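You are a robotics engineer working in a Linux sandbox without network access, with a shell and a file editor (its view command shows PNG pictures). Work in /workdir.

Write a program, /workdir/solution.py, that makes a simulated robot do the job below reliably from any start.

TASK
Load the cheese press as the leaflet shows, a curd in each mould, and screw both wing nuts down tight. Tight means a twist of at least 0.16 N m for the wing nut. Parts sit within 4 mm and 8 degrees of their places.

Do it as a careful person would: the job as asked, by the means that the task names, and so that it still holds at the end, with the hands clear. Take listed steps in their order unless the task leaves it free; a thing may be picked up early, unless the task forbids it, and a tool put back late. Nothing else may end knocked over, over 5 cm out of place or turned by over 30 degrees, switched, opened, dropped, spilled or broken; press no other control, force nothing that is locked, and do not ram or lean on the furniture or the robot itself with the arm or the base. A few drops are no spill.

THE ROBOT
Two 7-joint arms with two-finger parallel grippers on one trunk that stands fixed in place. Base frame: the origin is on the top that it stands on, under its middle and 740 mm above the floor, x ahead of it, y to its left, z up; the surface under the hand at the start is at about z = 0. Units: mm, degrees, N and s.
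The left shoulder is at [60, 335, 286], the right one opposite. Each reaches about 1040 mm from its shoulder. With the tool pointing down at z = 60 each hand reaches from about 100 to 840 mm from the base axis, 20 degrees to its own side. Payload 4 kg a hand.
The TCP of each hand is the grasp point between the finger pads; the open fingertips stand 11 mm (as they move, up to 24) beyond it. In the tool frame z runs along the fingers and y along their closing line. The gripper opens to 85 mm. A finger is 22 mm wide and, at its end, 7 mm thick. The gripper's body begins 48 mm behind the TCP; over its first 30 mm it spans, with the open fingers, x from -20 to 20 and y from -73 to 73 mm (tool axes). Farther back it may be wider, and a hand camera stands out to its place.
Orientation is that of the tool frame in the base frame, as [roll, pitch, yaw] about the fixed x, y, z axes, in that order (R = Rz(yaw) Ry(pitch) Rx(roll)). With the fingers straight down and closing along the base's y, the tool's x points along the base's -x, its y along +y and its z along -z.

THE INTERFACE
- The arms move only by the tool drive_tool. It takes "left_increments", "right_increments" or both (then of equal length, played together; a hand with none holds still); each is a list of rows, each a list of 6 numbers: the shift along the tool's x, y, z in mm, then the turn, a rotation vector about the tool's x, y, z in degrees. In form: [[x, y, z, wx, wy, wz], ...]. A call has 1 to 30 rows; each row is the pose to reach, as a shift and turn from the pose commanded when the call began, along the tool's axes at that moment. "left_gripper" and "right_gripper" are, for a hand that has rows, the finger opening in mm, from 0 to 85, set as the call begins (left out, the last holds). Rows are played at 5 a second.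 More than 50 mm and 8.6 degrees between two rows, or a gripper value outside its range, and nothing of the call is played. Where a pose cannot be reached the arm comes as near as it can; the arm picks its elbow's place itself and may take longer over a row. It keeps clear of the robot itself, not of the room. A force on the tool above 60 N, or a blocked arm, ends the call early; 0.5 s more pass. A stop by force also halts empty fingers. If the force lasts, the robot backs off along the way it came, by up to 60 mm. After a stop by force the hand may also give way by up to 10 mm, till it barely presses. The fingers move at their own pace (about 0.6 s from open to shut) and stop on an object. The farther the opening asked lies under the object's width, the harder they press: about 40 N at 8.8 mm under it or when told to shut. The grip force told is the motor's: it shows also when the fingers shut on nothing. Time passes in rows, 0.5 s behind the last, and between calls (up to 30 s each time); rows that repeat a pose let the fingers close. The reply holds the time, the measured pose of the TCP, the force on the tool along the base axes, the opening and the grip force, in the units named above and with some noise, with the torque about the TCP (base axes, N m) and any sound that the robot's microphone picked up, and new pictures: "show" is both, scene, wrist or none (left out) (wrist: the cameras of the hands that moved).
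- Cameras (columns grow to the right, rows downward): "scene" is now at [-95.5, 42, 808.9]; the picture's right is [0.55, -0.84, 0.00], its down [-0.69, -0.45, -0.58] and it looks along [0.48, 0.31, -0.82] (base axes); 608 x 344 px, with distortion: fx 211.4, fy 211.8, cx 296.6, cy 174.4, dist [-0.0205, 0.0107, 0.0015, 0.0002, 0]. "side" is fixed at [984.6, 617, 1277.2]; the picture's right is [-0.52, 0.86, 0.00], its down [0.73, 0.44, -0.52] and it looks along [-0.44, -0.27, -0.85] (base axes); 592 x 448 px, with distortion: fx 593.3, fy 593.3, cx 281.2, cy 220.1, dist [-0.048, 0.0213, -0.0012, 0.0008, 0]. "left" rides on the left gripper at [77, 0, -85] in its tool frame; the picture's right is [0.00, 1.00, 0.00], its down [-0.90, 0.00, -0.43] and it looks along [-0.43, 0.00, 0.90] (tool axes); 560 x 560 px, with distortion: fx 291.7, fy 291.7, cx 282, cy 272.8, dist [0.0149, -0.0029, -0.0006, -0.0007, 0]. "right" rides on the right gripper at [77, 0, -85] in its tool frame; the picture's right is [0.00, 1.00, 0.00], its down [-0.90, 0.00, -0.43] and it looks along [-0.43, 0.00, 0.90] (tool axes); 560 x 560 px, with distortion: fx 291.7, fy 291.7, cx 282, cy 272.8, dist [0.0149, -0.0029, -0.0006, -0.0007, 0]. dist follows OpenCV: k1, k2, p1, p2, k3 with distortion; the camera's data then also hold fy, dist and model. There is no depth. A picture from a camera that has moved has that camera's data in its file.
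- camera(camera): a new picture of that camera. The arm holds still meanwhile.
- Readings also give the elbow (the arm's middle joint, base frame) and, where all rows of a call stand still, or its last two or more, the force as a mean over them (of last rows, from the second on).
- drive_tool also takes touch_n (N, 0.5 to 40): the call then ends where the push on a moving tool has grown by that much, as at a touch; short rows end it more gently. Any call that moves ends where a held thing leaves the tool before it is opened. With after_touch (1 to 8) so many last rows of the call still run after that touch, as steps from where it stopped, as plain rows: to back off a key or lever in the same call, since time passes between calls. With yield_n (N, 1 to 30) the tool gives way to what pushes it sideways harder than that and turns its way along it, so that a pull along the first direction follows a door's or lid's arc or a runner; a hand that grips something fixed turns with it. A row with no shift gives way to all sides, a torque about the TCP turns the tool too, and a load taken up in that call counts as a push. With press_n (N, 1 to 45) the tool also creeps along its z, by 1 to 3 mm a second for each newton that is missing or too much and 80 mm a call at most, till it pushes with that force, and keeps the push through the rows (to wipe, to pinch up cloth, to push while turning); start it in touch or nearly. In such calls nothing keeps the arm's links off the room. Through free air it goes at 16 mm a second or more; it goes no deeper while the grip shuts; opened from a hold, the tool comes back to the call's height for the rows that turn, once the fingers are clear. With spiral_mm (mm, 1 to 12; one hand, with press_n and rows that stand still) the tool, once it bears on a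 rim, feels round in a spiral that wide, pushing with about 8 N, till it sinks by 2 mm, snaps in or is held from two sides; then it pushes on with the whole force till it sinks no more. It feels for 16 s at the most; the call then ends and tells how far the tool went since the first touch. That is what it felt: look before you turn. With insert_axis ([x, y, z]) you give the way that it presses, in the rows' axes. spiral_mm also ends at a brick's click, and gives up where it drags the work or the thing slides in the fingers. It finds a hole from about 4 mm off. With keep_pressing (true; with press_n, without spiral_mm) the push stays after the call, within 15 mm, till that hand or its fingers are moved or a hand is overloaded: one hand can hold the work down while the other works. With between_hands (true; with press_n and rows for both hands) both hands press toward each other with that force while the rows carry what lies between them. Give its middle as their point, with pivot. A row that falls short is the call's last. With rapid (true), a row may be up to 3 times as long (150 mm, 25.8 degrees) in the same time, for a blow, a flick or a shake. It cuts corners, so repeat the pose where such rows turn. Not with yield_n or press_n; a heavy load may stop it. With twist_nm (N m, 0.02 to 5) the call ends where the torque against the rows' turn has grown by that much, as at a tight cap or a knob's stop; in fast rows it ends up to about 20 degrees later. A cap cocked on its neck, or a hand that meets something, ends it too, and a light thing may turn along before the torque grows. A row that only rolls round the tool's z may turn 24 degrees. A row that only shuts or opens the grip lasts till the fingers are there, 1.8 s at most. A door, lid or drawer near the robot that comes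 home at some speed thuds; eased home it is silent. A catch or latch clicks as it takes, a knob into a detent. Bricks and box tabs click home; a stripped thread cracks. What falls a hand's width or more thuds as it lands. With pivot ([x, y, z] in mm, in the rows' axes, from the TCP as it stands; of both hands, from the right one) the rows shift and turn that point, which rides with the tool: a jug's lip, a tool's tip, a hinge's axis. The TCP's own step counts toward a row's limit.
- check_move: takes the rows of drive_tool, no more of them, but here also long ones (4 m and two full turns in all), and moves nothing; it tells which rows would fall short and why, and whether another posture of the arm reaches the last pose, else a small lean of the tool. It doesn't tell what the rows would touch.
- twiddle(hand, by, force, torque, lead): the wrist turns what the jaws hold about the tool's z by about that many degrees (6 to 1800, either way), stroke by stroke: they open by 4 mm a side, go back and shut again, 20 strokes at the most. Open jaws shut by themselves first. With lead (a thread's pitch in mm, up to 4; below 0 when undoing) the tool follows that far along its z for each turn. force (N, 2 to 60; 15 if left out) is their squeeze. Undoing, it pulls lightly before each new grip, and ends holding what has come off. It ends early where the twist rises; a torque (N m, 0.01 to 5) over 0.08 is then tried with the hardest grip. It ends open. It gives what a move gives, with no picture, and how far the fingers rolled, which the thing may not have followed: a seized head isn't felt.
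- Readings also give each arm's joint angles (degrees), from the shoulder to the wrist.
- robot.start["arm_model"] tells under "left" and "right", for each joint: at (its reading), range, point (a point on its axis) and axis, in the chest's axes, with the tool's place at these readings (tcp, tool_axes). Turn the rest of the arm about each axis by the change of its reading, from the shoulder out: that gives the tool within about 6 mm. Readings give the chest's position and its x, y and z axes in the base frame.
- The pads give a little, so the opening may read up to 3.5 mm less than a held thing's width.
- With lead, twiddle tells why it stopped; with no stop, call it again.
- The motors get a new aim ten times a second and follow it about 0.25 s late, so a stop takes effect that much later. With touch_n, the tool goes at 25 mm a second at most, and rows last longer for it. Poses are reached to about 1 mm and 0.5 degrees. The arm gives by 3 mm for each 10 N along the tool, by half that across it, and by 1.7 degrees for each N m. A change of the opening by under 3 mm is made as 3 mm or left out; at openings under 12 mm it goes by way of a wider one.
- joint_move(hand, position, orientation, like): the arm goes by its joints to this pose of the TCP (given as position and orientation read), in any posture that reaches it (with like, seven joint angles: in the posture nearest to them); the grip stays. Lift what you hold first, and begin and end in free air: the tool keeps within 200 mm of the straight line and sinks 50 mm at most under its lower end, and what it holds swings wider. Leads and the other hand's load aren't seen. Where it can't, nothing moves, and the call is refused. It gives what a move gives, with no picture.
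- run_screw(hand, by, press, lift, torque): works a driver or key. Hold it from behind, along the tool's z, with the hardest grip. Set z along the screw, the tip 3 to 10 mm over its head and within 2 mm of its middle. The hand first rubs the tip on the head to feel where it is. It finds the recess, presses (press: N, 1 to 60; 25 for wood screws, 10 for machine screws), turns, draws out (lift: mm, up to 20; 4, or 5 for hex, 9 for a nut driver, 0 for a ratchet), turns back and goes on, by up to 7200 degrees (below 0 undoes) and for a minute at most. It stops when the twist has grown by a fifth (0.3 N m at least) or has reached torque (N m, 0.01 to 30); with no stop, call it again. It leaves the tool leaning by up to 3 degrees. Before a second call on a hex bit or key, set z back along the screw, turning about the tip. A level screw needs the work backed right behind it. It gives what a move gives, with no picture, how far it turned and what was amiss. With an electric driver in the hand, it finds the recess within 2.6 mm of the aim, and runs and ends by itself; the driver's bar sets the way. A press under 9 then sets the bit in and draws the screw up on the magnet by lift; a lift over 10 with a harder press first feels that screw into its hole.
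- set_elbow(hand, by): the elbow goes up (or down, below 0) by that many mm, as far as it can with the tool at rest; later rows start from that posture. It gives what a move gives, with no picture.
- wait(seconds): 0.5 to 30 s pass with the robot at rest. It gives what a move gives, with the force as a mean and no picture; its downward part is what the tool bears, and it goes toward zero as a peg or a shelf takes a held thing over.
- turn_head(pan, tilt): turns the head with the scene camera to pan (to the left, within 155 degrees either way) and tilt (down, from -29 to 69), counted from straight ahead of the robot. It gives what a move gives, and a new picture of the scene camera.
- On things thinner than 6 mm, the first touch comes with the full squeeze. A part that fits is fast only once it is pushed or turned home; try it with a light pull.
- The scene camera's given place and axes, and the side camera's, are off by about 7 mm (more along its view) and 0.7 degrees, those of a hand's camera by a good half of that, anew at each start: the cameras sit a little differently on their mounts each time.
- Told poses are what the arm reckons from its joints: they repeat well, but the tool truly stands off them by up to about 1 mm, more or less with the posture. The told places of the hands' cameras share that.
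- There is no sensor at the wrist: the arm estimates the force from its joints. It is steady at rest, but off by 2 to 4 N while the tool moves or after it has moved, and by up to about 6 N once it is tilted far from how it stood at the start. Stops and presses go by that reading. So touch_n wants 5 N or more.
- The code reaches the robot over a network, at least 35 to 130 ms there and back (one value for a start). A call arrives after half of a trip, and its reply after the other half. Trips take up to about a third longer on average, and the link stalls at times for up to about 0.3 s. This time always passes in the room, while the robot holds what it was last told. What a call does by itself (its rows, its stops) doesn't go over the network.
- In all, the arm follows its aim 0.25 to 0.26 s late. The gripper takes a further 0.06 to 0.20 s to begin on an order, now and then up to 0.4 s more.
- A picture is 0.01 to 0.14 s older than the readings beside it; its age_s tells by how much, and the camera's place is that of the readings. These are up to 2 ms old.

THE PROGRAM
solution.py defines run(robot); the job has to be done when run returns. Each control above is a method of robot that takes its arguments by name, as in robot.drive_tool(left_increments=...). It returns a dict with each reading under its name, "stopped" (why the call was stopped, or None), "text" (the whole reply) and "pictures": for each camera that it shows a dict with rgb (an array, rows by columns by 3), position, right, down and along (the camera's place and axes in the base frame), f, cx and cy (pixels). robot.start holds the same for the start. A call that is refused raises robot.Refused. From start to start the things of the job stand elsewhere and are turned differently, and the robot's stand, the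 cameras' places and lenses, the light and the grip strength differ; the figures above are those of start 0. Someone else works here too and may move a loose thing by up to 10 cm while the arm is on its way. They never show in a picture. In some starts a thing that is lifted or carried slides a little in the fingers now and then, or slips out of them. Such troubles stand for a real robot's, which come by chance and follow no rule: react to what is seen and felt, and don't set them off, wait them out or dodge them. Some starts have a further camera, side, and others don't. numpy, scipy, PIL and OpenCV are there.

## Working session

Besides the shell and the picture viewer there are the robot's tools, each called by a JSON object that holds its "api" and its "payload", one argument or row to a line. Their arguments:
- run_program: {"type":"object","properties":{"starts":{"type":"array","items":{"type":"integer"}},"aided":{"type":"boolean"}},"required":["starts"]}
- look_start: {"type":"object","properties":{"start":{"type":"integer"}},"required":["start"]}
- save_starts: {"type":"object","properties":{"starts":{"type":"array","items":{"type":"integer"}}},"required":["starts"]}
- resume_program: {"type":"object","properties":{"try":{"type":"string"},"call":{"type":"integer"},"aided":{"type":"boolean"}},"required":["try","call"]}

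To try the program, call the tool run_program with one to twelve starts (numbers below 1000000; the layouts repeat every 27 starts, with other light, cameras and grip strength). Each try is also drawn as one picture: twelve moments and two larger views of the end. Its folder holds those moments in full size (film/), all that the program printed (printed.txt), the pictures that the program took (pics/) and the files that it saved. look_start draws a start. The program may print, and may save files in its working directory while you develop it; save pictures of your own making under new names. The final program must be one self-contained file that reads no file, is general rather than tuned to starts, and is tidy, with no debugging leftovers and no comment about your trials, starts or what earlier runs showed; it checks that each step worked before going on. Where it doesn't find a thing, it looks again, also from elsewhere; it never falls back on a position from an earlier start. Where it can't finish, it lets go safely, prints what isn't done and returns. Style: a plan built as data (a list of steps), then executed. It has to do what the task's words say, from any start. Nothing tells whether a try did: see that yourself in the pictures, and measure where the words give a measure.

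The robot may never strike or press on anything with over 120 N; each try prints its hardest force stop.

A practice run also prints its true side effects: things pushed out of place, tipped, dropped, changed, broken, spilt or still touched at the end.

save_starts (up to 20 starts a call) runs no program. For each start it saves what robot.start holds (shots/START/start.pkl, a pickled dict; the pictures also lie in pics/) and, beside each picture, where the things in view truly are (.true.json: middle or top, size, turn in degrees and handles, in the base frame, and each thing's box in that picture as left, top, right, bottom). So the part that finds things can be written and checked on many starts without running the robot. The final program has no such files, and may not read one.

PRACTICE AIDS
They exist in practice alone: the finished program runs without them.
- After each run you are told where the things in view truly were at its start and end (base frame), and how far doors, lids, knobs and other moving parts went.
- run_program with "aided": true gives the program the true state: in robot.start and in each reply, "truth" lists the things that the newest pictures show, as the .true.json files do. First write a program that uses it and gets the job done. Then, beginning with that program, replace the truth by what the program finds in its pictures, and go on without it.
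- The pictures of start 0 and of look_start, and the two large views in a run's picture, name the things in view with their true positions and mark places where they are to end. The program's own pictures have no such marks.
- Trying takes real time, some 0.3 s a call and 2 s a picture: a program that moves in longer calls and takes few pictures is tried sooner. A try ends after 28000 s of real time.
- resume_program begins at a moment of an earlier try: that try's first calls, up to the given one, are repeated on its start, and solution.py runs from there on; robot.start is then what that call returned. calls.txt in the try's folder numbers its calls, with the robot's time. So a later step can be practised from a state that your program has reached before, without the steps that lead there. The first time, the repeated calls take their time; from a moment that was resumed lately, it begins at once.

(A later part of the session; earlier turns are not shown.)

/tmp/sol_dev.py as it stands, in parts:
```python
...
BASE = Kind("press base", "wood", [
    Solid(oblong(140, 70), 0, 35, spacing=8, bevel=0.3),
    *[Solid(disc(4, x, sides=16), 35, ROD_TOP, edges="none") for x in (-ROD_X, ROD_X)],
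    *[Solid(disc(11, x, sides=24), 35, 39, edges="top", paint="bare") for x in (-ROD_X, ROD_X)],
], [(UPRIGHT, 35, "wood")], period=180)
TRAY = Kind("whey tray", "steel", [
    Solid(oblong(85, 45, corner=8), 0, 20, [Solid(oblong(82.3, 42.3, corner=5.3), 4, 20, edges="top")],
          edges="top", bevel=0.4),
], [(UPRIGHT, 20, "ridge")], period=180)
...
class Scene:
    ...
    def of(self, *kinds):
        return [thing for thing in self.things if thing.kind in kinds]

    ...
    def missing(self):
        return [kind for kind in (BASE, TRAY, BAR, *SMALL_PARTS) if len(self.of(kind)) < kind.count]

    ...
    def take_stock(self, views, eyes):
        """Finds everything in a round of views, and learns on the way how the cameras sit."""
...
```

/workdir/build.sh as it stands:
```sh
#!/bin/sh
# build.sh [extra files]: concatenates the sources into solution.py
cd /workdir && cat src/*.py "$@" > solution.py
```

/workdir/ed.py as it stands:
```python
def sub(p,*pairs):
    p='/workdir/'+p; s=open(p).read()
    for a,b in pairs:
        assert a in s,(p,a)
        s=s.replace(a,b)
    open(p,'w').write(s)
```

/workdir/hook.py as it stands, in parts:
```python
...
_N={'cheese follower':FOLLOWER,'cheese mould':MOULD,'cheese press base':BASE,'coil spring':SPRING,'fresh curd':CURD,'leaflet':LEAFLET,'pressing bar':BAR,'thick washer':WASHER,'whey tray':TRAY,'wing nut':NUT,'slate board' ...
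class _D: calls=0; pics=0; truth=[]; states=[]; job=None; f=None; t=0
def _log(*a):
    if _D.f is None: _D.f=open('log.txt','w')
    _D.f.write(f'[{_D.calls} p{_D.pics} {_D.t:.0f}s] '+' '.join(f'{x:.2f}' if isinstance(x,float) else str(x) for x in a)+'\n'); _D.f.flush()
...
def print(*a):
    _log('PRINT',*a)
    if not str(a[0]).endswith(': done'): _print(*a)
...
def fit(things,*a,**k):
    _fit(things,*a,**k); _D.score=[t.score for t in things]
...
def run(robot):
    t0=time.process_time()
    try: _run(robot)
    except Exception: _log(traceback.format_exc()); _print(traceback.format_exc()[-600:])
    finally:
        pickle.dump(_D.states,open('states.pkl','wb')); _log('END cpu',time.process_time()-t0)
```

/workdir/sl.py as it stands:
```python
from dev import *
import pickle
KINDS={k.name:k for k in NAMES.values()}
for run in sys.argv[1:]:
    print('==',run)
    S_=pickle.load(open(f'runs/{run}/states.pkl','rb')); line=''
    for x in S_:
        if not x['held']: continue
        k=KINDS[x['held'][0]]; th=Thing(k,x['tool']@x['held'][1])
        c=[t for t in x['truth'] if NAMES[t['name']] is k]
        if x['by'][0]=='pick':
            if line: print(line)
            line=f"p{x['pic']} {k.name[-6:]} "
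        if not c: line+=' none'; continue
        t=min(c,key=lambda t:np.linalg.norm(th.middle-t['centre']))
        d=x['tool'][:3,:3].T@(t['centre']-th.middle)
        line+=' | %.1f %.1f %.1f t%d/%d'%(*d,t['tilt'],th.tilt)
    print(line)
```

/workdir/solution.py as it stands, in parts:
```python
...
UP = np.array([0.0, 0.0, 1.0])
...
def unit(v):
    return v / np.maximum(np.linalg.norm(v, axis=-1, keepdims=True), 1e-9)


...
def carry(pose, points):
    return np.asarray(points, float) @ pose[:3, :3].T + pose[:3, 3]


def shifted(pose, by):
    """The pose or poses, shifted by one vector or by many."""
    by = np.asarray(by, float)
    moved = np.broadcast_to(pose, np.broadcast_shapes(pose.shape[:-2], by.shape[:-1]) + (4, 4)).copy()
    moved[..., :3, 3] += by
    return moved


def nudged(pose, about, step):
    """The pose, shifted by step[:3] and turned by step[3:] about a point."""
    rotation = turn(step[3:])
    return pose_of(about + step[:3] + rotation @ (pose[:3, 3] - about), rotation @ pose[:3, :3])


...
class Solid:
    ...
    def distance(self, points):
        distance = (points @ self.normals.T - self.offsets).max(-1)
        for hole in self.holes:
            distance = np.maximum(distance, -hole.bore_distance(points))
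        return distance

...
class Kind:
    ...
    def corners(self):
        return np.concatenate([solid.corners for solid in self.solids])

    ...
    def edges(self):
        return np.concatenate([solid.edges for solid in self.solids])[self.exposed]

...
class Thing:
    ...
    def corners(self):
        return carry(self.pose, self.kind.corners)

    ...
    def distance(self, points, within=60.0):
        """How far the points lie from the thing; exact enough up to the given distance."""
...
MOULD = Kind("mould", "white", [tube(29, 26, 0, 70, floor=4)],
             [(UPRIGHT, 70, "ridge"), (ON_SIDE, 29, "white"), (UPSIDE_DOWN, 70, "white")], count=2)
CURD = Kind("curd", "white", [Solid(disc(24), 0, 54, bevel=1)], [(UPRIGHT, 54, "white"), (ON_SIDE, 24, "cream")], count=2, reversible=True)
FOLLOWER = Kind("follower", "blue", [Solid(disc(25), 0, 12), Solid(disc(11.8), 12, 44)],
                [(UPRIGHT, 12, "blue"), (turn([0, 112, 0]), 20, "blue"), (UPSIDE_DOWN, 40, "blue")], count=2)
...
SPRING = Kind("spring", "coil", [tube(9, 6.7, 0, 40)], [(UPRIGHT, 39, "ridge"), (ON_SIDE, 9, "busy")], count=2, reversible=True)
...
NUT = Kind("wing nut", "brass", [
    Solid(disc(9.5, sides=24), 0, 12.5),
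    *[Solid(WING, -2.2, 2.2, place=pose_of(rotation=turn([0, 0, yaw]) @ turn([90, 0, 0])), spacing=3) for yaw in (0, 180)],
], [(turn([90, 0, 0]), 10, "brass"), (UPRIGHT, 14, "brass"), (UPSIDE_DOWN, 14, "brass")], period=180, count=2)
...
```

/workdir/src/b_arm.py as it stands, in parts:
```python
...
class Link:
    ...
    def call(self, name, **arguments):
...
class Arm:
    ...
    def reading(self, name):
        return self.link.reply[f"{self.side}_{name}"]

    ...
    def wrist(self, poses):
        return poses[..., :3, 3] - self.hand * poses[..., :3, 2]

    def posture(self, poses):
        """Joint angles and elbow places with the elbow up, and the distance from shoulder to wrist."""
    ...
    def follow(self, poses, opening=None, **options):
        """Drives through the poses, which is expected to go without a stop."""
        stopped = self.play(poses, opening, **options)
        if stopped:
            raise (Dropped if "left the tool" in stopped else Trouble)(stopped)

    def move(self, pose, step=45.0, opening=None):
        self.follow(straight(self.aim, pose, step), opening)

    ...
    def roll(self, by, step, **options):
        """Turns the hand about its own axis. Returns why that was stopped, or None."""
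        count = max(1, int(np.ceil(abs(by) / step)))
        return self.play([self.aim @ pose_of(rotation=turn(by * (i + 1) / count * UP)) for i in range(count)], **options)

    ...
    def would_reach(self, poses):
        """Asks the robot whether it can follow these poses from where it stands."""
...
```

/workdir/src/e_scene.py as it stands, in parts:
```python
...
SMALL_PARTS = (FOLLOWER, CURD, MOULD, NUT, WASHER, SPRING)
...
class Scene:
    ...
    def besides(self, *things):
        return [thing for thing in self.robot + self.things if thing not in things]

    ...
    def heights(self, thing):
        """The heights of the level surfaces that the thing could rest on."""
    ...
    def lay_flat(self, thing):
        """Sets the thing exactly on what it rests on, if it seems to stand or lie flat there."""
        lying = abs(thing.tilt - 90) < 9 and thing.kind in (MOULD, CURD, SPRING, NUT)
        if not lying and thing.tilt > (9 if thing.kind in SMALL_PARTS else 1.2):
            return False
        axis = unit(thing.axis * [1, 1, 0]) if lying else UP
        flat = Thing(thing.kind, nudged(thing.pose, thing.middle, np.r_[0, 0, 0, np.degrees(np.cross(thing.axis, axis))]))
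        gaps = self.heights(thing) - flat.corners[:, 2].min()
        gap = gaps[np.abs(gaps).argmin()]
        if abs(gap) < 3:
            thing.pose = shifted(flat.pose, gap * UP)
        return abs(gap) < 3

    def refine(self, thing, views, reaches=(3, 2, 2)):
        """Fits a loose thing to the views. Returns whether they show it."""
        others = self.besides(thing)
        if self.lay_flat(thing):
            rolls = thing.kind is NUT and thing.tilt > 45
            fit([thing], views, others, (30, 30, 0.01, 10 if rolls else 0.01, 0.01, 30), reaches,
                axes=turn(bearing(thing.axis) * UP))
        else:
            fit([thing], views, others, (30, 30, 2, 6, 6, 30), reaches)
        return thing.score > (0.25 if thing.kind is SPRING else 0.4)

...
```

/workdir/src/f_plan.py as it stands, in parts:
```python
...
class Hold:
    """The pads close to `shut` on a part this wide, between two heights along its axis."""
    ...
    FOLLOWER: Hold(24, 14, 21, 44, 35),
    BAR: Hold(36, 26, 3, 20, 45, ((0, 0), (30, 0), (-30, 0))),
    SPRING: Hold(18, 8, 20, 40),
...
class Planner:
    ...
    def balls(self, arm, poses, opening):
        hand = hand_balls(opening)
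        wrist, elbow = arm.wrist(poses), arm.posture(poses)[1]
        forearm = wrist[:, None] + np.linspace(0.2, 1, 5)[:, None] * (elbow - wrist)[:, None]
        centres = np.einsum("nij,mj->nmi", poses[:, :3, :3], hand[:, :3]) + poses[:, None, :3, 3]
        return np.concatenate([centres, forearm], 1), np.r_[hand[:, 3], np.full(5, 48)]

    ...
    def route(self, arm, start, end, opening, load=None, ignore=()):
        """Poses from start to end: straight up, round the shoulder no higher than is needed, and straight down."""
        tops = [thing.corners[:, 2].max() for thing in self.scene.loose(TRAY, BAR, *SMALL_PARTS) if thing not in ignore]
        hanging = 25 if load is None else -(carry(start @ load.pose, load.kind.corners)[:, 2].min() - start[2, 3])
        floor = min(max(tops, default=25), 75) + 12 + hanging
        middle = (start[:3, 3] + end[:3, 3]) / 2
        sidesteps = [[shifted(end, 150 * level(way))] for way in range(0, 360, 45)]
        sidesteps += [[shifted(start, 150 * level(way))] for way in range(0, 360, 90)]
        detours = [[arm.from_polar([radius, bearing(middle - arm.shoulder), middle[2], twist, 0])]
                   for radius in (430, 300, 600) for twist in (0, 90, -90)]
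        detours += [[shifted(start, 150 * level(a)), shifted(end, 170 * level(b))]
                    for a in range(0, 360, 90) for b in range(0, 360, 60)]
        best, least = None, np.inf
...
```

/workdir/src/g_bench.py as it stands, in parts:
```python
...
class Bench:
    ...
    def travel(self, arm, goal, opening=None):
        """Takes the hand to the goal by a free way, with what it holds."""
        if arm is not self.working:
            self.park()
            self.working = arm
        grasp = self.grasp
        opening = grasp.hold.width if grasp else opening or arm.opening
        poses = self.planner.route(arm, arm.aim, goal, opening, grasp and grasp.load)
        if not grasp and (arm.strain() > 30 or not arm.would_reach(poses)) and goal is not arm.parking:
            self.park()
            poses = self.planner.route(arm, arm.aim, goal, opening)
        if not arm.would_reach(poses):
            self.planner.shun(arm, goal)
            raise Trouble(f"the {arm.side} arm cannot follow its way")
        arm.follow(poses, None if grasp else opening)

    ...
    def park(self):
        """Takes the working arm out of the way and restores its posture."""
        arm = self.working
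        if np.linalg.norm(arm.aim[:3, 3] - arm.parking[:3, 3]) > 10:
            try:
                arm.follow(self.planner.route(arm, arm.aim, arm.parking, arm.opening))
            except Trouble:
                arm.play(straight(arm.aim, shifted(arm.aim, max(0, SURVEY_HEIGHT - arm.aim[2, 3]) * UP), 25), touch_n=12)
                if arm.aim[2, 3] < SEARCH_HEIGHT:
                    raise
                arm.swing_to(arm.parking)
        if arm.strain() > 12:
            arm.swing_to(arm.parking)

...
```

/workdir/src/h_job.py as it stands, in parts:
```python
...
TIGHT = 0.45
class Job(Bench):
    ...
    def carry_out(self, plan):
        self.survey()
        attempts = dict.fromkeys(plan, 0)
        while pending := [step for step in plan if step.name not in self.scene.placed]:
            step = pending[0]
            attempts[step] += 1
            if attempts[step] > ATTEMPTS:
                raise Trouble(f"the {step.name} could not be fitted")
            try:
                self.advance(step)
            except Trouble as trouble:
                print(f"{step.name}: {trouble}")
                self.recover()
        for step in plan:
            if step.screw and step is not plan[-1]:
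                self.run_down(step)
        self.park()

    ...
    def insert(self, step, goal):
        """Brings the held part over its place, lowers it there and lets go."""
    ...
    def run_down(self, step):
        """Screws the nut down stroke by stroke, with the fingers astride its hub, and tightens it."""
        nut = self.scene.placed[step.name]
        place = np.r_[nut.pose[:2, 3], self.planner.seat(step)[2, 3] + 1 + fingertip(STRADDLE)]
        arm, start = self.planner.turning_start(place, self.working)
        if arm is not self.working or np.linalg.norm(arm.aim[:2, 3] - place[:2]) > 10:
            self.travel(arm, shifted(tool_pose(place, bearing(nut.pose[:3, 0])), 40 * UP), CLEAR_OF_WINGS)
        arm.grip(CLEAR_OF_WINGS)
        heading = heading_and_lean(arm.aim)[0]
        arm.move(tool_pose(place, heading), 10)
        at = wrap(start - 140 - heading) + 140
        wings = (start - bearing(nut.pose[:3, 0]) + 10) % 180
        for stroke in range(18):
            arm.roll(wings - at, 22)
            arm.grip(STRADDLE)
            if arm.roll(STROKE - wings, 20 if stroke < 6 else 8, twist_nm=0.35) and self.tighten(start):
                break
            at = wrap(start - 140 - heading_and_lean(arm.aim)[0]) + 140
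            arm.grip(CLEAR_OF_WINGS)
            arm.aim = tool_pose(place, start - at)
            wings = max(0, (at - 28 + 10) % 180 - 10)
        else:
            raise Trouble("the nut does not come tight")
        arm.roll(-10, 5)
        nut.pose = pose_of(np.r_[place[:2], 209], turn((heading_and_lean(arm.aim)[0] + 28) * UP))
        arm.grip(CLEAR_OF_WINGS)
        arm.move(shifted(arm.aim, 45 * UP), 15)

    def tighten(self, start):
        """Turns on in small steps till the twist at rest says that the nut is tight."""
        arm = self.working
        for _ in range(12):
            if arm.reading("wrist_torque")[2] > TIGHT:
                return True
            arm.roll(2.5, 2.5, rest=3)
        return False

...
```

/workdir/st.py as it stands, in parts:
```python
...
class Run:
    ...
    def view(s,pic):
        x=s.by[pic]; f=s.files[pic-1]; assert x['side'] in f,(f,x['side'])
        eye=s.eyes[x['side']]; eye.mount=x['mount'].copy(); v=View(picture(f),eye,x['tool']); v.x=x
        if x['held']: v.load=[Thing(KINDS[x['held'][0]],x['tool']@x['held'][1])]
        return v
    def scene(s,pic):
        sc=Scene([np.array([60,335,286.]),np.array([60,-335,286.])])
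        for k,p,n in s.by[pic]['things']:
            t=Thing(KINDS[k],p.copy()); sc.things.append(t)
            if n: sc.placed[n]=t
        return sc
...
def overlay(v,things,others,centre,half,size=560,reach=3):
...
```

```bash
cd /workdir && cat > /tmp/e.py <<'E'
import sys; sys.path.insert(0,'/workdir')
from ed import sub
sub('src/b_arm.py',
('''    def move(self, pose, step=45.0, opening=None):''','''    def cruise(self, poses, opening=None):
        """Follows a long way in stages, and raises the elbow again where it has sagged."""
        for stage in np.array_split(np.array(poses), int(np.ceil(len(poses) / 14))):
            self.follow(stage, opening)
            opening, sag = None, self.posture(self.aim)[1][2] - self.reading("elbow")[2]
            if sag > 15:
                with suppress(Trouble):
                    self.link.call("set_elbow", hand=self.side, by=float(sag))

    def move(self, pose, step=45.0, opening=None):'''))
sub('src/g_bench.py',
(''' or not arm.would_reach(poses)) and goal is not arm.parking:''',''' or not arm.would_reach(poses)):'''),
('''        arm.follow(poses, None if grasp else opening)''','''        arm.cruise(poses, None if grasp else opening)'''),
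('''                arm.follow(self.planner.route(arm, arm.aim, arm.parking, arm.opening))''','''                arm.cruise(self.planner.route(arm, arm.aim, arm.parking, arm.opening))'''))
sub('src/f_plan.py',
('''Hold(36, 26, 3, 20, 45, ((0, 0), (30, 0), (-30, 0)))''','''Hold(36, 26, 3, 20, 45)'''),
('''        forearm = wrist[:, None] + np.linspace(0.2, 1, 5)[:, None] * (elbow - wrist)[:, None]
''','''        forearm = wrist[:, None] + np.linspace(0.2, 1, 5)[:, None] * (elbow - wrist)[:, None]
        upper_arm = elbow[:, None] + np.array([[0.22], [0.44]]) * (arm.shoulder - elbow)[:, None]
'''),
('''np.concatenate([centres, forearm], 1), np.r_[hand[:, 3], np.full(5, 48)]''','''np.concatenate([centres, forearm, upper_arm], 1), np.r_[hand[:, 3], 48, 48, 51, 56, 64, 62, 60]'''),
('''75) + 12 + hanging''','''75) + 20 + hanging'''))
sub('src/e_scene.py',
('''        """Sets the thing exactly on what it rests on, if it seems to stand or lie flat there."""
        lying = abs(thing.tilt - 90) < 9 and thing.kind in (MOULD, CURD, SPRING, NUT)
        if not lying and thing.tilt > (9 if thing.kind in SMALL_PARTS else 1.2):
            return False
        axis = unit(thing.axis * [1, 1, 0]) if lying else UP
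        flat = Thing(thing.kind, nudged(thing.pose, thing.middle, np.r_[0, 0, 0, np.degrees(np.cross(thing.axis, axis))]))
        gaps = self.heights(thing) - flat.corners[:, 2].min()
        gap = gaps[np.abs(gaps).argmin()]
        if abs(gap) < 3:
            thing.pose = shifted(flat.pose, gap * UP)
        return abs(gap) < 3
''','''        """Sets the thing exactly on what it rests on, unless it seems to lean on something."""
        lying = 45 < thing.tilt < 135
        axis = unit(thing.axis * ([1, 1, 0] if lying else UP))
        if axis @ thing.axis < 0.9 or (lying and thing.kind is FOLLOWER):
            return False
        flat = Thing(thing.kind, nudged(thing.pose, thing.middle, np.r_[0, 0, 0, np.degrees(np.cross(thing.axis, axis))]))
        gaps = self.heights(thing) - flat.corners[:, 2].min()
        flat.pose = shifted(flat.pose, gaps[np.abs(gaps).argmin()] * UP)
        outline = carry(flat.pose, flat.kind.edges[:, 0]) * [1, 1, 0] + 4 * UP
        alone = all(other.distance(outline, 5.0).min() > 3 for other in self.besides(thing))
        rise = flat.corners[:, 2] - thing.corners[:, 2]
        if alone or (np.ptp(rise) < 5.5 and abs(rise.mean()) < 3):
            thing.pose = flat.pose
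        return thing.pose is flat.pose
'''),
('''            fit([thing], views, others, (30, 30, 2, 6, 6, 30), reaches)
''','''            fit([thing], views, others, (30, 30, 1, 4, 4, 30), reaches)
            lowest = thing.corners[:, 2].min()
            if lowest < 5:
                thing.pose = shifted(thing.pose, -lowest * UP)
                fit([thing], views, others, (30, 30, 0.01, 0.3, 0.3, 30), reaches)
'''))
sub('src/h_job.py',
('''        for step in plan:
            if step.screw and step is not plan[-1]:
                self.run_down(step)
''',''),
('''and self.tighten(start):''','''and self.tighten():'''),
('''    def tighten(self, start):''','''    def tighten(self):'''),
('''        for _ in range(12):
            if arm.reading("wrist_torque")[2] > TIGHT:
                return True
            arm.roll(2.5, 2.5, rest=3)
''','''        for _ in range(16):
            if arm.reading("wrist_torque")[2] > TIGHT:
                return True
            arm.roll(1.5, 1.5, rest=3)
'''))
sub('hook.py',
('''    pass
''','''    _D.trail.append({'name':name,'args':{a:b for a,b in k.items() if 'incre' not in a},**{a:b for a,b in r.items() if a not in('pictures','truth','text')},**({'text':r['text']} if name=='set_elbow' else {})})
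'''),
('''class _D: calls=0;''','''class _D: trail=[]; calls=0;'''),
('''_log('END cpu\'''','''pickle.dump(_D.trail,open('trail.pkl','wb')); _log('END cpu\''''))
E
python /tmp/e.py && ./build.sh hook.py && python -c "import ast;ast.parse(open('solution.py').read())" && cat tp1.py | head -50
```

```text
from dev import *
import pickle
def layout(s):
    T={}
    fs=glob.glob(f'shots/{s}/pics/*.true.json')
    for t in [t for f in fs for t in json.load(open(f))['things']]+[t for f in glob.glob(f'runs/019_start{s+27}/survey.json') for t in json.load(open(f))['truth']]: T[t['name'],tuple(t['centre'])]=t
    out=[]
    for t in T.values():
        k=NAMES[t['name']]; R=turn([90,0,0]) if k is NUT else ON_SIDE if t['tilt']==90 else UPRIGHT
        z=max(0,t['foot_top_z'][0]) if t['tilt'] in(0,90) else 8
        out.append(Thing(k,k.resting(R,*t['centre'][:2],t['yaw'],z)))
    return out
def world(s):
    rob=types.SimpleNamespace(start=pickle.load(open(f'shots/{s}/start.pkl','rb')),Refused=Exception)
    link=Link(rob); arms=[Arm(link,x) for x in('left','right')]
    sc=Scene([a.shoulder for a in arms]); sc.things=layout(s)
    hull=cv2.convexHull(np.concatenate([t.corners[:,:2] for t in sc.things]).astype(np.float32))
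    im=np.zeros((500,400),np.uint8); cv2.fillConvexPoly(im,((hull+[200,1000])/4).astype(np.int32),1)
    d=4*(cv2.distanceTransform(im,cv2.DIST_L2,5)-cv2.distanceTransform(1-im,cv2.DIST_L2,5))+70
    sc.on_table=lambda P:sample(d,(P[...,:2]+[200,1000])/4)
    sc.placed['base']=sc.of(BASE)[0]
    return sc,arms,Planner(sc,arms)
if __name__=='__main__':
  for s in map(int,sys.argv[1:]):
    sc,arms,pl=world(s); t0=time.time(); out=[]; tr=0
    for step in PLAN:
        o=''
        for k in range(4):
            c=pl.choose(step,sc.loose(step.kind))
            if c is None: o+='FAIL'; part=sc.loose(step.kind)[0]; break
            g=c.grasp; part=g.part; a=g.arm; lean=heading_and_lean(g.pose)[1]; t1=time.time()
            try:
                pl.route(a,a.parking,shifted(g.pose,HOVER*UP),g.opening)
                r=pl.route(a,shifted(g.pose,20*UP),shifted(c.goal,(step.entry-step.fall+25 if c.final else 20)*UP),g.hold.width,Thing(part.kind,g.held),[part]); 
                h=max(carry(p@g.held,part.kind.corners)[:,2].min() for p in r)-(step.entry+25+pl.seat(step)[2,3] if c.final else 87)
            except Trouble: h=999
            tr+=time.time()-t1
            o+=a.side[0].upper()+(f'{lean:.0f}' if abs(lean)>1 else '')+(f'^{h:.0f}' if h>45 else '')
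            if c.final: o+=f'({c.cost:.0f})' if c.cost>3.5 else ''; break
            o+='>'; l=c.goal@g.held; part.pose=part.kind.resting(UPRIGHT,*carry(l,part.kind.middle)[:2],bearing(l[:3,0])) if l[2,2]>.5 else l
        part.pose=pl.seat(step); sc.placed[step.name]=part; out.append(step.kind.name.split()[-1][:2]+':'+o)
    print(s,f'{time.time()-t0:.0f}s/{tr:.0f}',*out,flush=True)
```

{"api": "run_program", "payload": {
  "starts": [39,40,41,42,4,7],
  "aided": true
}}

```text
start 39: the program ran to its end; ended at 1657 s after 976 calls; force stops 0; side effects: none; picture: runs/022_start39/film.png
truly, at the start (base frame, mm): cheese press base middle [309.0, 162.0, 109.0], turned -107.0 degrees; whey tray middle [282.0, 474.0, 10.0], turned 2.0 degrees; pressing bar middle [77.0, -137.0, 10.0], turned 81.0 degrees; cheese mould middle [485.0, 599.0, 35.0], turned 174.0 degrees; fresh curd middle [592.0, 549.0, 27.0], turned 59.0 degrees; cheese follower middle [493.0, 212.0, 22.0], turned -156.0 degrees; coil spring middle [479.0, 119.0, 20.0], turned -138.0 degrees; thick washer middle [131.0, 121.0, 4.0], turned -173.0 degrees; cheese mould middle [363.0, 639.0, 35.0], turned -131.0 degrees; fresh curd middle [630.0, 333.0, 27.0], turned -84.0 degrees; cheese follower middle [592.0, 240.0, 22.0], turned -4.0 degrees; coil spring middle [169.0, -92.0, 28.0], turned 147.0 degrees; thick washer middle [308.0, -223.0, 4.0], turned 28.0 degrees; wing nut middle [404.0, -15.0, 10.0], turned 72.0 degrees; wing nut middle [341.0, -151.0, 10.0], turned 86.0 degrees; leaflet middle [503.0, -218.0, 133.0], turned -106.0 degrees
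truly, at the end (base frame, mm): cheese press base middle [309.0, 162.0, 109.0], turned -107.0 degrees; whey tray middle [309.0, 161.0, 45.0], turned -107.0 degrees; pressing bar middle [308.0, 162.0, 151.0], turned 73.0 degrees; cheese mould middle [320.0, 199.0, 74.0], turned 113.0 degrees; fresh curd middle [297.0, 122.0, 70.0], turned 2.0 degrees; cheese follower middle [320.0, 198.0, 119.0], turned -167.0 degrees; coil spring middle [276.0, 54.0, 181.0], turned -127.0 degrees; thick washer middle [342.0, 269.0, 205.0], turned 116.0 degrees; cheese mould middle [296.0, 122.0, 74.0], turned 143.0 degrees; fresh curd middle [320.0, 197.0, 70.0], turned -109.0 degrees; cheese follower middle [296.0, 122.0, 119.0], turned -37.0 degrees; coil spring middle [342.0, 268.0, 181.0], turned -127.0 degrees; thick washer middle [276.0, 55.0, 205.0], turned 42.0 degrees; wing nut middle [342.0, 269.0, 221.0], turned -124.0 degrees; wing nut middle [276.0, 55.0, 221.0], turned 136.0 degrees; slate board middle [518.0, 420.0, 4.0], turned -103.0 degrees
tray: it would not go in
second mould: it would not go in
The press is loaded and both wing nuts are tight.

start 40: the program ran to its end; ended at 1754 s after 1142 calls; force stops 0; side effects: none; picture: runs/022_start40/film.png
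truly, at the start (base frame, mm): cheese press base middle [317.0, 182.0, 109.0], turned -87.0 degrees; whey tray middle [145.0, 515.0, 10.0], turned 164.0 degrees; pressing bar middle [273.0, -132.0, 10.0], turned -88.0 degrees; cheese mould middle [360.0, 522.0, 35.0], turned -93.0 degrees; fresh curd middle [471.0, 214.0, 27.0], turned -26.0 degrees; cheese follower middle [213.0, 394.0, 22.0], turned -131.0 degrees; coil spring middle [452.0, 125.0, 20.0], turned -38.0 degrees; thick washer middle [469.0, -195.0, 4.0], turned 97.0 degrees; cheese mould middle [508.0, 331.0, 35.0], turned -136.0 degrees; fresh curd middle [359.0, 403.0, 27.0], turned 48.0 degrees; cheese follower middle [156.0, 99.0, 22.0], turned -72.0 degrees; coil spring middle [455.0, 69.0, 20.0], turned -66.0 degrees; thick washer middle [192.0, -124.0, 4.0], turned 27.0 degrees; wing nut middle [84.0, -10.0, 10.0], turned 95.0 degrees; wing nut middle [422.0, -144.0, 10.0], turned -5.0 degrees; slate board middle [464.0, 478.0, 4.0], turned -88.0 degrees
truly, at the end (base frame, mm): cheese press base middle [323.0, 180.0, 109.0], turned -87.0 degrees; whey tray middle [323.0, 179.0, 45.0], turned 92.0 degrees; pressing bar middle [323.0, 180.0, 151.0], turned -87.0 degrees; cheese mould middle [322.0, 220.0, 74.0], turned -153.0 degrees; fresh curd middle [323.0, 138.0, 70.0], turned -49.0 degrees; cheese follower middle [321.0, 220.0, 119.0], turned -145.0 degrees; coil spring middle [318.0, 293.0, 181.0], turned -17.0 degrees; thick washer middle [328.0, 69.0, 205.0], turned 110.0 degrees; cheese mould middle [324.0, 139.0, 74.0], turned -175.0 degrees; fresh curd middle [323.0, 220.0, 70.0], turned 21.0 degrees; cheese follower middle [324.0, 139.0, 119.0], turned -84.0 degrees; coil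 spring middle [329.0, 69.0, 181.0], turned -68.0 degrees; thick washer middle [318.0, 292.0, 205.0], turned 87.0 degrees; wing nut middle [318.0, 292.0, 221.0], turned -104.0 degrees; wing nut middle [329.0, 68.0, 221.0], turned -154.0 degrees; slate board middle [464.0, 478.0, 4.0], turned -88.0 degrees
tray: it would not go in
tray: it would not go in
The press is loaded and both wing nuts are tight.

start 41: the simulator could not run this start; take another

start 42: the program did not end by itself; ended at 259 s after 97 calls; force stops 0; side effects: none; picture: runs/022_start42/film.png
truly, at the start (base frame, mm): cheese press base middle [333.0, -115.0, 109.0], turned -84.0 degrees; whey tray middle [118.0, 147.0, 10.0], turned 93.0 degrees; pressing bar middle [304.0, -446.0, 10.0], turned 110.0 degrees; cheese mould middle [256.0, 321.0, 35.0], turned 8.0 degrees; fresh curd middle [467.0, 390.0, 27.0], turned -104.0 degrees; cheese follower middle [453.0, -6.0, 22.0], turned 84.0 degrees; coil spring middle [458.0, -344.0, 20.0], turned 8.0 degrees; thick washer middle [173.0, -444.0, 4.0], turned 75.0 degrees; cheese mould middle [358.0, 140.0, 35.0], turned -115.0 degrees; fresh curd middle [612.0, 57.0, 27.0], turned -44.0 degrees; cheese follower middle [477.0, -84.0, 22.0], turned -109.0 degrees; coil spring middle [509.0, -194.0, 20.0], turned -113.0 degrees; thick washer middle [418.0, -535.0, 11.0], turned -42.0 degrees; wing nut middle [166.0, -197.0, 10.0], turned 106.0 degrees; wing nut middle [520.0, -408.0, 10.0], turned -19.0 degrees; slate board middle [460.0, 236.0, 4.0], turned -83.0 degrees
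truly, at the end (base frame, mm): cheese press base middle [333.0, -115.0, 109.0], turned -84.0 degrees; whey tray middle [334.0, -115.0, 45.0], turned 95.0 degrees; pressing bar middle [304.0, -446.0, 10.0], turned 110.0 degrees; cheese mould middle [256.0, 321.0, 35.0], turned 8.0 degrees; fresh curd middle [467.0, 390.0, 27.0], turned -104.0 degrees; cheese follower middle [453.0, -6.0, 22.0], turned 84.0 degrees; coil spring middle [458.0, -344.0, 20.0], turned 8.0 degrees; thick washer middle [173.0, -444.0, 4.0], turned 75.0 degrees; cheese mould middle [358.0, 140.0, 35.0], turned -115.0 degrees; fresh curd middle [612.0, 57.0, 27.0], turned -44.0 degrees; cheese follower middle [477.0, -84.0, 22.0], turned -109.0 degrees; coil spring middle [509.0, -194.0, 20.0], turned -113.0 degrees; thick washer middle [418.0, -535.0, 11.0], turned -42.0 degrees; wing nut middle [166.0, -197.0, 10.0], turned 106.0 degrees; wing nut middle [520.0, -408.0, 10.0], turned -19.0 degrees; slate board middle [460.0, 236.0, 4.0], turned -83.0 degrees

start 4: the simulator could not run this start; take another

start 7: the simulator could not run this start; take another
```

```bash
cd /workdir; free -m; df -h /workdir | tail -1; ls runs/022_*; tail -5 runs/022_start42/calls.txt; tail -5 runs/022_start42/log.txt | cut -c1-200; cat runs/022_start42/printed.txt; du -sh runs/022_*
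```

```text
               total        used        free      shared  buff/cache   available
Mem:            3984         308        3721          13         157        3675
Swap:              0           0           0
/dev/vda        252G  2.0G   80G   3% /
runs/022_start39:
calls.txt
film
film.png
log.txt
pics
printed.txt
solution.py
states.pkl
trail.pkl

runs/022_start4:
log.txt
pics
printed.txt
solution.py
states.pkl

runs/022_start40:
calls.txt
film
film.png
log.txt
pics
printed.txt
solution.py
states.pkl
trail.pkl

runs/022_start41:
log.txt
pics
printed.txt
solution.py
states.pkl

runs/022_start42:
calls.txt
film
film.png
log.txt
pics
printed.txt
solution.py
states.pkl

runs/022_start7:
log.txt
pics
printed.txt
solution.py
states.pkl
93 201.2 s drive_tool
94 204.5 s camera
95 235.7 s drive_tool
96 244.6 s drive_tool
97 259.4 s drive_tool
[87 p31 162s] PRINT tray: done
[87 p31 162s] ===== first mould
[87 p31 162s] plan right [357.5 139.2  35. ] tilt 0 hl [116.7  -0. ] final hl [89.5 -0. ] 0.37
[92 p32 170s]  refine mould 0.92 [0.4 0.1 0. ] tilt 0.00 err [-0.1 -0.7 -0. ] ttilt 0
[94 p33 201s]  refine mould 0.91 [-0.1 -0.2  0. ] tilt 0.00 err [-0.2 -0.9  0. ] ttilt 0
80M	runs/022_start39
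60M	runs/022_start4
77M	runs/022_start40
66M	runs/022_start41
22M	runs/022_start42
64M	runs/022_start7
```

```bash
cd /workdir
cat > /tmp/m.py <<'E'
import sys; sys.path.insert(0,'/workdir')
from st import *
import resource
r=Run('022_start39'); V=[r.view(x['pic']) for x in r.S if x['by'][0]=='round_of_views']
for e in r.eyes.values(): e.mount=np.eye(4)
sc=r.scene(2); t=time.time(); sc.take_stock(V,[r.eyes['left'],r.eyes['right']]); print(len(V),len(sc.things),sc.missing(),time.time()-t,resource.getrusage(0).ru_maxrss/1e3)
print(np.round([t.score for t in sc.things],2))
E
python /tmp/m.py; awk '/===== tray/,/would not/' runs/022_start40/log.txt | grep -v "  stop" | cut -c1-150 | head -24; python sl.py 022_start39 022_start40 022_start41 022_start4 022_start7| cut -c1-100 | awk '{m=0; for(i=3;i<=NF;i++) if($i ~ /^-?[0-9]+\.[0-9]$/ && ($i>1.9||$i<-1.9)) m=1; if(m||/==/||/tray/) print}'
```

```text
17 18 [] 17.720475435256958 641.108
[0.93 0.93 0.98 0.65 0.85 0.83 0.84 0.91 0.86 0.96 0.96 0.87 0.86 0.96 0.96 0.82 0.85 0.77]
[95 p42 235s] ===== tray
[95 p42 235s] plan left [145.5 514.2  10. ] tilt 0 hl [164.  12.] final hl [92.7 12. ] 2.69
[101 p43 274s]  refine whey tray 0.95 [-0.8  1.3  0. ] tilt 0.00 err [-0.4  0.6 -0. ] ttilt 0 dyaw 0.0
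[103 p44 275s]  refine whey tray 0.95 [-0.1 -0.2  0. ] tilt 0.00 err [-0.5  0.3  0. ] ttilt 0 dyaw -0.0
[105 p44 278s]  lower 0.00 F [0.6, -0.1, 0.3]
[111 p45 284s]  picked w 2.80 F 35.40 strain 29.96
[116 p46 294s]  hold 0.84 d [0. 0. 0.] rot [0. 0. 0.] w 2.80 err [-0.5 -0.   1. ] ttilt 1 dyaw -0.2
[116 p46 294s]  press base 0.87 d [0.8 0.5] err [ 0.8 -0.6  0. ] ttilt 0 dyaw -0.2
[118 p47 295s]  hold 0.84 d [0. 0. 0.] rot [0. 0. 0.] w 2.80 err [-0.6  0.6  1. ] ttilt 1 dyaw -0.2
[118 p47 295s]  press base 0.87 d [-0.2  0.1] err [ 0.6 -0.5  0. ] ttilt 0 dyaw -0.3
[122 p47 299s]  lower 7.59 F [-0.1, 0.5, -1.5]
[125 p48 301s]  hold 0.84 d [0. 0. 0.] rot [0. 0. 0.] w 2.80 err [-0.7  0.2  0.6] ttilt 1 dyaw -0.3
[125 p48 301s]  press base 0.87 d [ 0.1 -0.1] err [ 0.7 -0.6  0. ] ttilt 0 dyaw -0.3
[129 p48 305s]  lower 7.39 F [0.5, 1.8, -0.4]
[132 p49 307s]  hold 0.85 d [0. 0. 0.] rot [0. 0. 0.] w 2.80 err [-0.4  0.   0.6] ttilt 1 dyaw -0.2
[132 p49 307s]  press base 0.87 d [-0.1 -0.1] err [ 0.6 -0.7  0. ] ttilt 0 dyaw -0.3
[138 p49 313s]  lower 7.29 F [0.5, 0.5, -2.0]
[141 p50 315s]  hold 0.85 d [0. 0. 0.] rot [0. 0. 0.] w 2.80 err [-0.6  0.7  0.8] ttilt 1 dyaw -0.2
[141 p50 315s]  press base 0.86 d [-0.1 -0. ] err [ 0.5 -0.7  0. ] ttilt 0 dyaw -0.3
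[147 p50 321s]  lower 7.49 F [-1.4, 1.0, -1.4]
[150 p51 322s]  hold 0.86 d [0. 0. 0.] rot [0. 0. 0.] w 2.80 err [-0.2  0.6  0.1] ttilt 1 dyaw -0.2
[150 p51 322s]  press base 0.84 d [0.  0.2] err [ 0.6 -0.5  0. ] ttilt 0 dyaw -0.3
[156 p51 328s]  lower 3.69 F [-1.1, 0.2, -0.6]
[159 p52 330s]  hold 0.87 d [0. 0. 0.] rot [0. 0. 0.] w 2.80 err [0.4 0.6 0.5] ttilt 2 dyaw -0.3
== 022_start39
p21 y tray  | 0.4 0.3 -0.1 t0/0 | 0.6 -1.4 7.4 t2/0 | 0.3 -0.3 6.9 t2/0 | 0.6 -0.4 6.6 t2/0 | 0.2 -0
p34 y tray  | -1.2 0.5 -0.5 t0/0 | -0.8 1.0 0.2 t1/0 | -1.3 0.5 -0.2 t1/0 | -1.0 0.4 -0.2 t2/0 | -0.
p49 mould  | -0.5 -0.0 -0.5 t0/0 | 0.8 0.4 9.1 t2/0 | 0.2 0.4 8.7 t2/0 | 1.3 -0.1 7.9 t3/0 | 1.4 -0.
p62 mould  | 0.8 -0.2 0.2 t0/0 | -0.7 -0.9 3.2 t0/0 | -0.1 -0.5 3.4 t0/0 | -0.8 -0.5 3.1 t0/0 | -0.1
p113 spring  | -1.8 0.3 -0.2 t0/0 | -2.3 0.1 0.5 t0/0 | -1.7 0.5 -0.2 t0/0 | -1.9 -0.4 0.2 t0/0
== 022_start40
p45 y tray  | -0.9 0.3 0.4 t0/0 | -0.2 0.5 1.0 t1/0 | -0.8 0.6 0.9 t1/0 | -0.3 0.7 0.6 t1/0 | -0.2 0
p58 y tray  | -0.8 0.8 -0.2 t0/0 | -0.7 0.8 0.7 t0/0 | -1.1 0.2 0.6 t0/0 | -0.5 0.6 -0.3 t0/0 | -0.8
p71 y tray  | -0.6 0.1 -0.9 t0/0 | -0.3 0.5 -0.2 t0/0 | -0.8 -0.4 0.3 t0/0 | 0.1 -0.2 -0.1 t1/0 | -0
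p138 ng bar  | -0.9 -0.1 0.1 t0/0 | 1.5 -0.3 -1.9 t6/0 | 1.6 -0.5 -2.0 t6/0 | 1.3 -0.1 -1.9 t6/0 | 1
== 022_start41
p20 y tray  | 0.2 -0.0 0.0 t0/0 | -0.2 -0.5 4.6 t2/0 | -0.8 -0.6 5.2 t2/0 | -0.4 -0.8 3.6 t2/0 | -0.
p33 y tray  | 0.5 -0.2 -0.1 t0/0 | 0.0 -0.2 0.0 t1/0 | 0.4 -0.4 0.7 t0/0 | 0.3 -0.2 0.3 t0/0
p54 curd  | 1.0 0.7 0.7 t0/0 | 0.5 -0.4 3.7 t2/0 | 0.3 -0.1 3.7 t2/0 | 0.1 -0.1 3.8 t1/0
p61 curd  | 0.1 -0.5 0.3 t0/0 | 0.1 -1.0 0.3 t0/0 | -0.2 -0.3 0.7 t0/0 | 1.6 -0.5 4.7 t0/0
p88 ng bar  | -0.3 -0.0 0.2 t0/0 | 0.4 0.3 3.1 t0/0 | 0.7 0.2 3.3 t0/0 | 1.1 -0.4 3.5 t0/0
== 022_start4
p22 y tray  | -0.1 0.5 0.1 t0/0
p28 y tray  | 0.4 0.5 -0.3 t0/0 | -0.0 0.4 1.9 t1/0 | 0.3 0.3 2.2 t1/0 | 0.8 -0.1 2.0 t2/0 | 0.6 0.4
p41 y tray  | -0.4 0.1 -0.4 t0/0 | -0.1 0.4 -0.2 t0/0 | -0.5 0.3 0.4 t0/0 | -0.6 0.5 -0.8 t2/0 | -0.
p71 curd  | 0.3 1.1 0.5 t0/0 | -1.1 1.0 5.7 t0/0
== 022_start7
p20 y tray  | 0.5 -0.4 -0.3 t0/0 | 0.8 -1.1 13.2 t8/0 | 0.7 -0.8 12.0 t6/0 | 0.7 -0.8 10.8 t5/0 | 0.
p38 y tray  | 0.3 -0.0 -0.1 t0/0 | -0.6 -0.6 0.7 t1/0 | -0.5 -0.0 1.0 t1/0 | 0.1 -0.2 0.3 t0/0
```

```bash
cd /workdir && cat > /tmp/v.py <<'E'
import sys; sys.path.insert(0,'/workdir')
from st import *
r=Run('022_start40'); ims=[]
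p2=[x['pic'] for x in r.S if x['by'][0]=='verify'][0]
for p in (47,p2):
    v=r.view(p); sc=r.scene(p); th=v.load+sc.of(BASE,TRAY)
    ims.append(overlay(v,th,[],th[0].middle if v.load else sc.of(TRAY)[0].middle,280,size=840))
cv2.imwrite('v/a.png',np.hstack(ims))
E
python /tmp/v.py; grep -E " lower |plan|verify" runs/022_start40/log.txt | head -34 | cut -c1-90 | awk '{printf "%s %s %s | ", $2,$4,$5} END{print ""}'
```

```text
p42 plan left | p44 lower 0.00 | p47 lower 7.59 | p48 lower 7.39 | p49 lower 7.29 | p50 lower 7.49 | p51 lower 3.69 | p52 lower 7.59 | p53 lower 6.29 | p54 lower 6.59 | p55 lower 0.00 | p55 plan left | p57 lower 0.00 | p60 lower 7.19 | p61 lower 7.19 | p62 lower 7.09 | p63 lower 6.89 | p64 lower 3.40 | p65 lower 6.90 | p66 lower 3.40 | p67 lower 6.70 | p68 lower 0.00 | p68 plan left | p70 lower 0.00 | p73 lower 6.50 | p74 lower 5.00 | p75 lower 4.00 | p76 lower 6.30 | p77 lower 0.00 | p79 verify 0.94 | p79 plan left | p81 lower 0.00 | p84 lower 0.42 | p86 verify 0.70 | 
```

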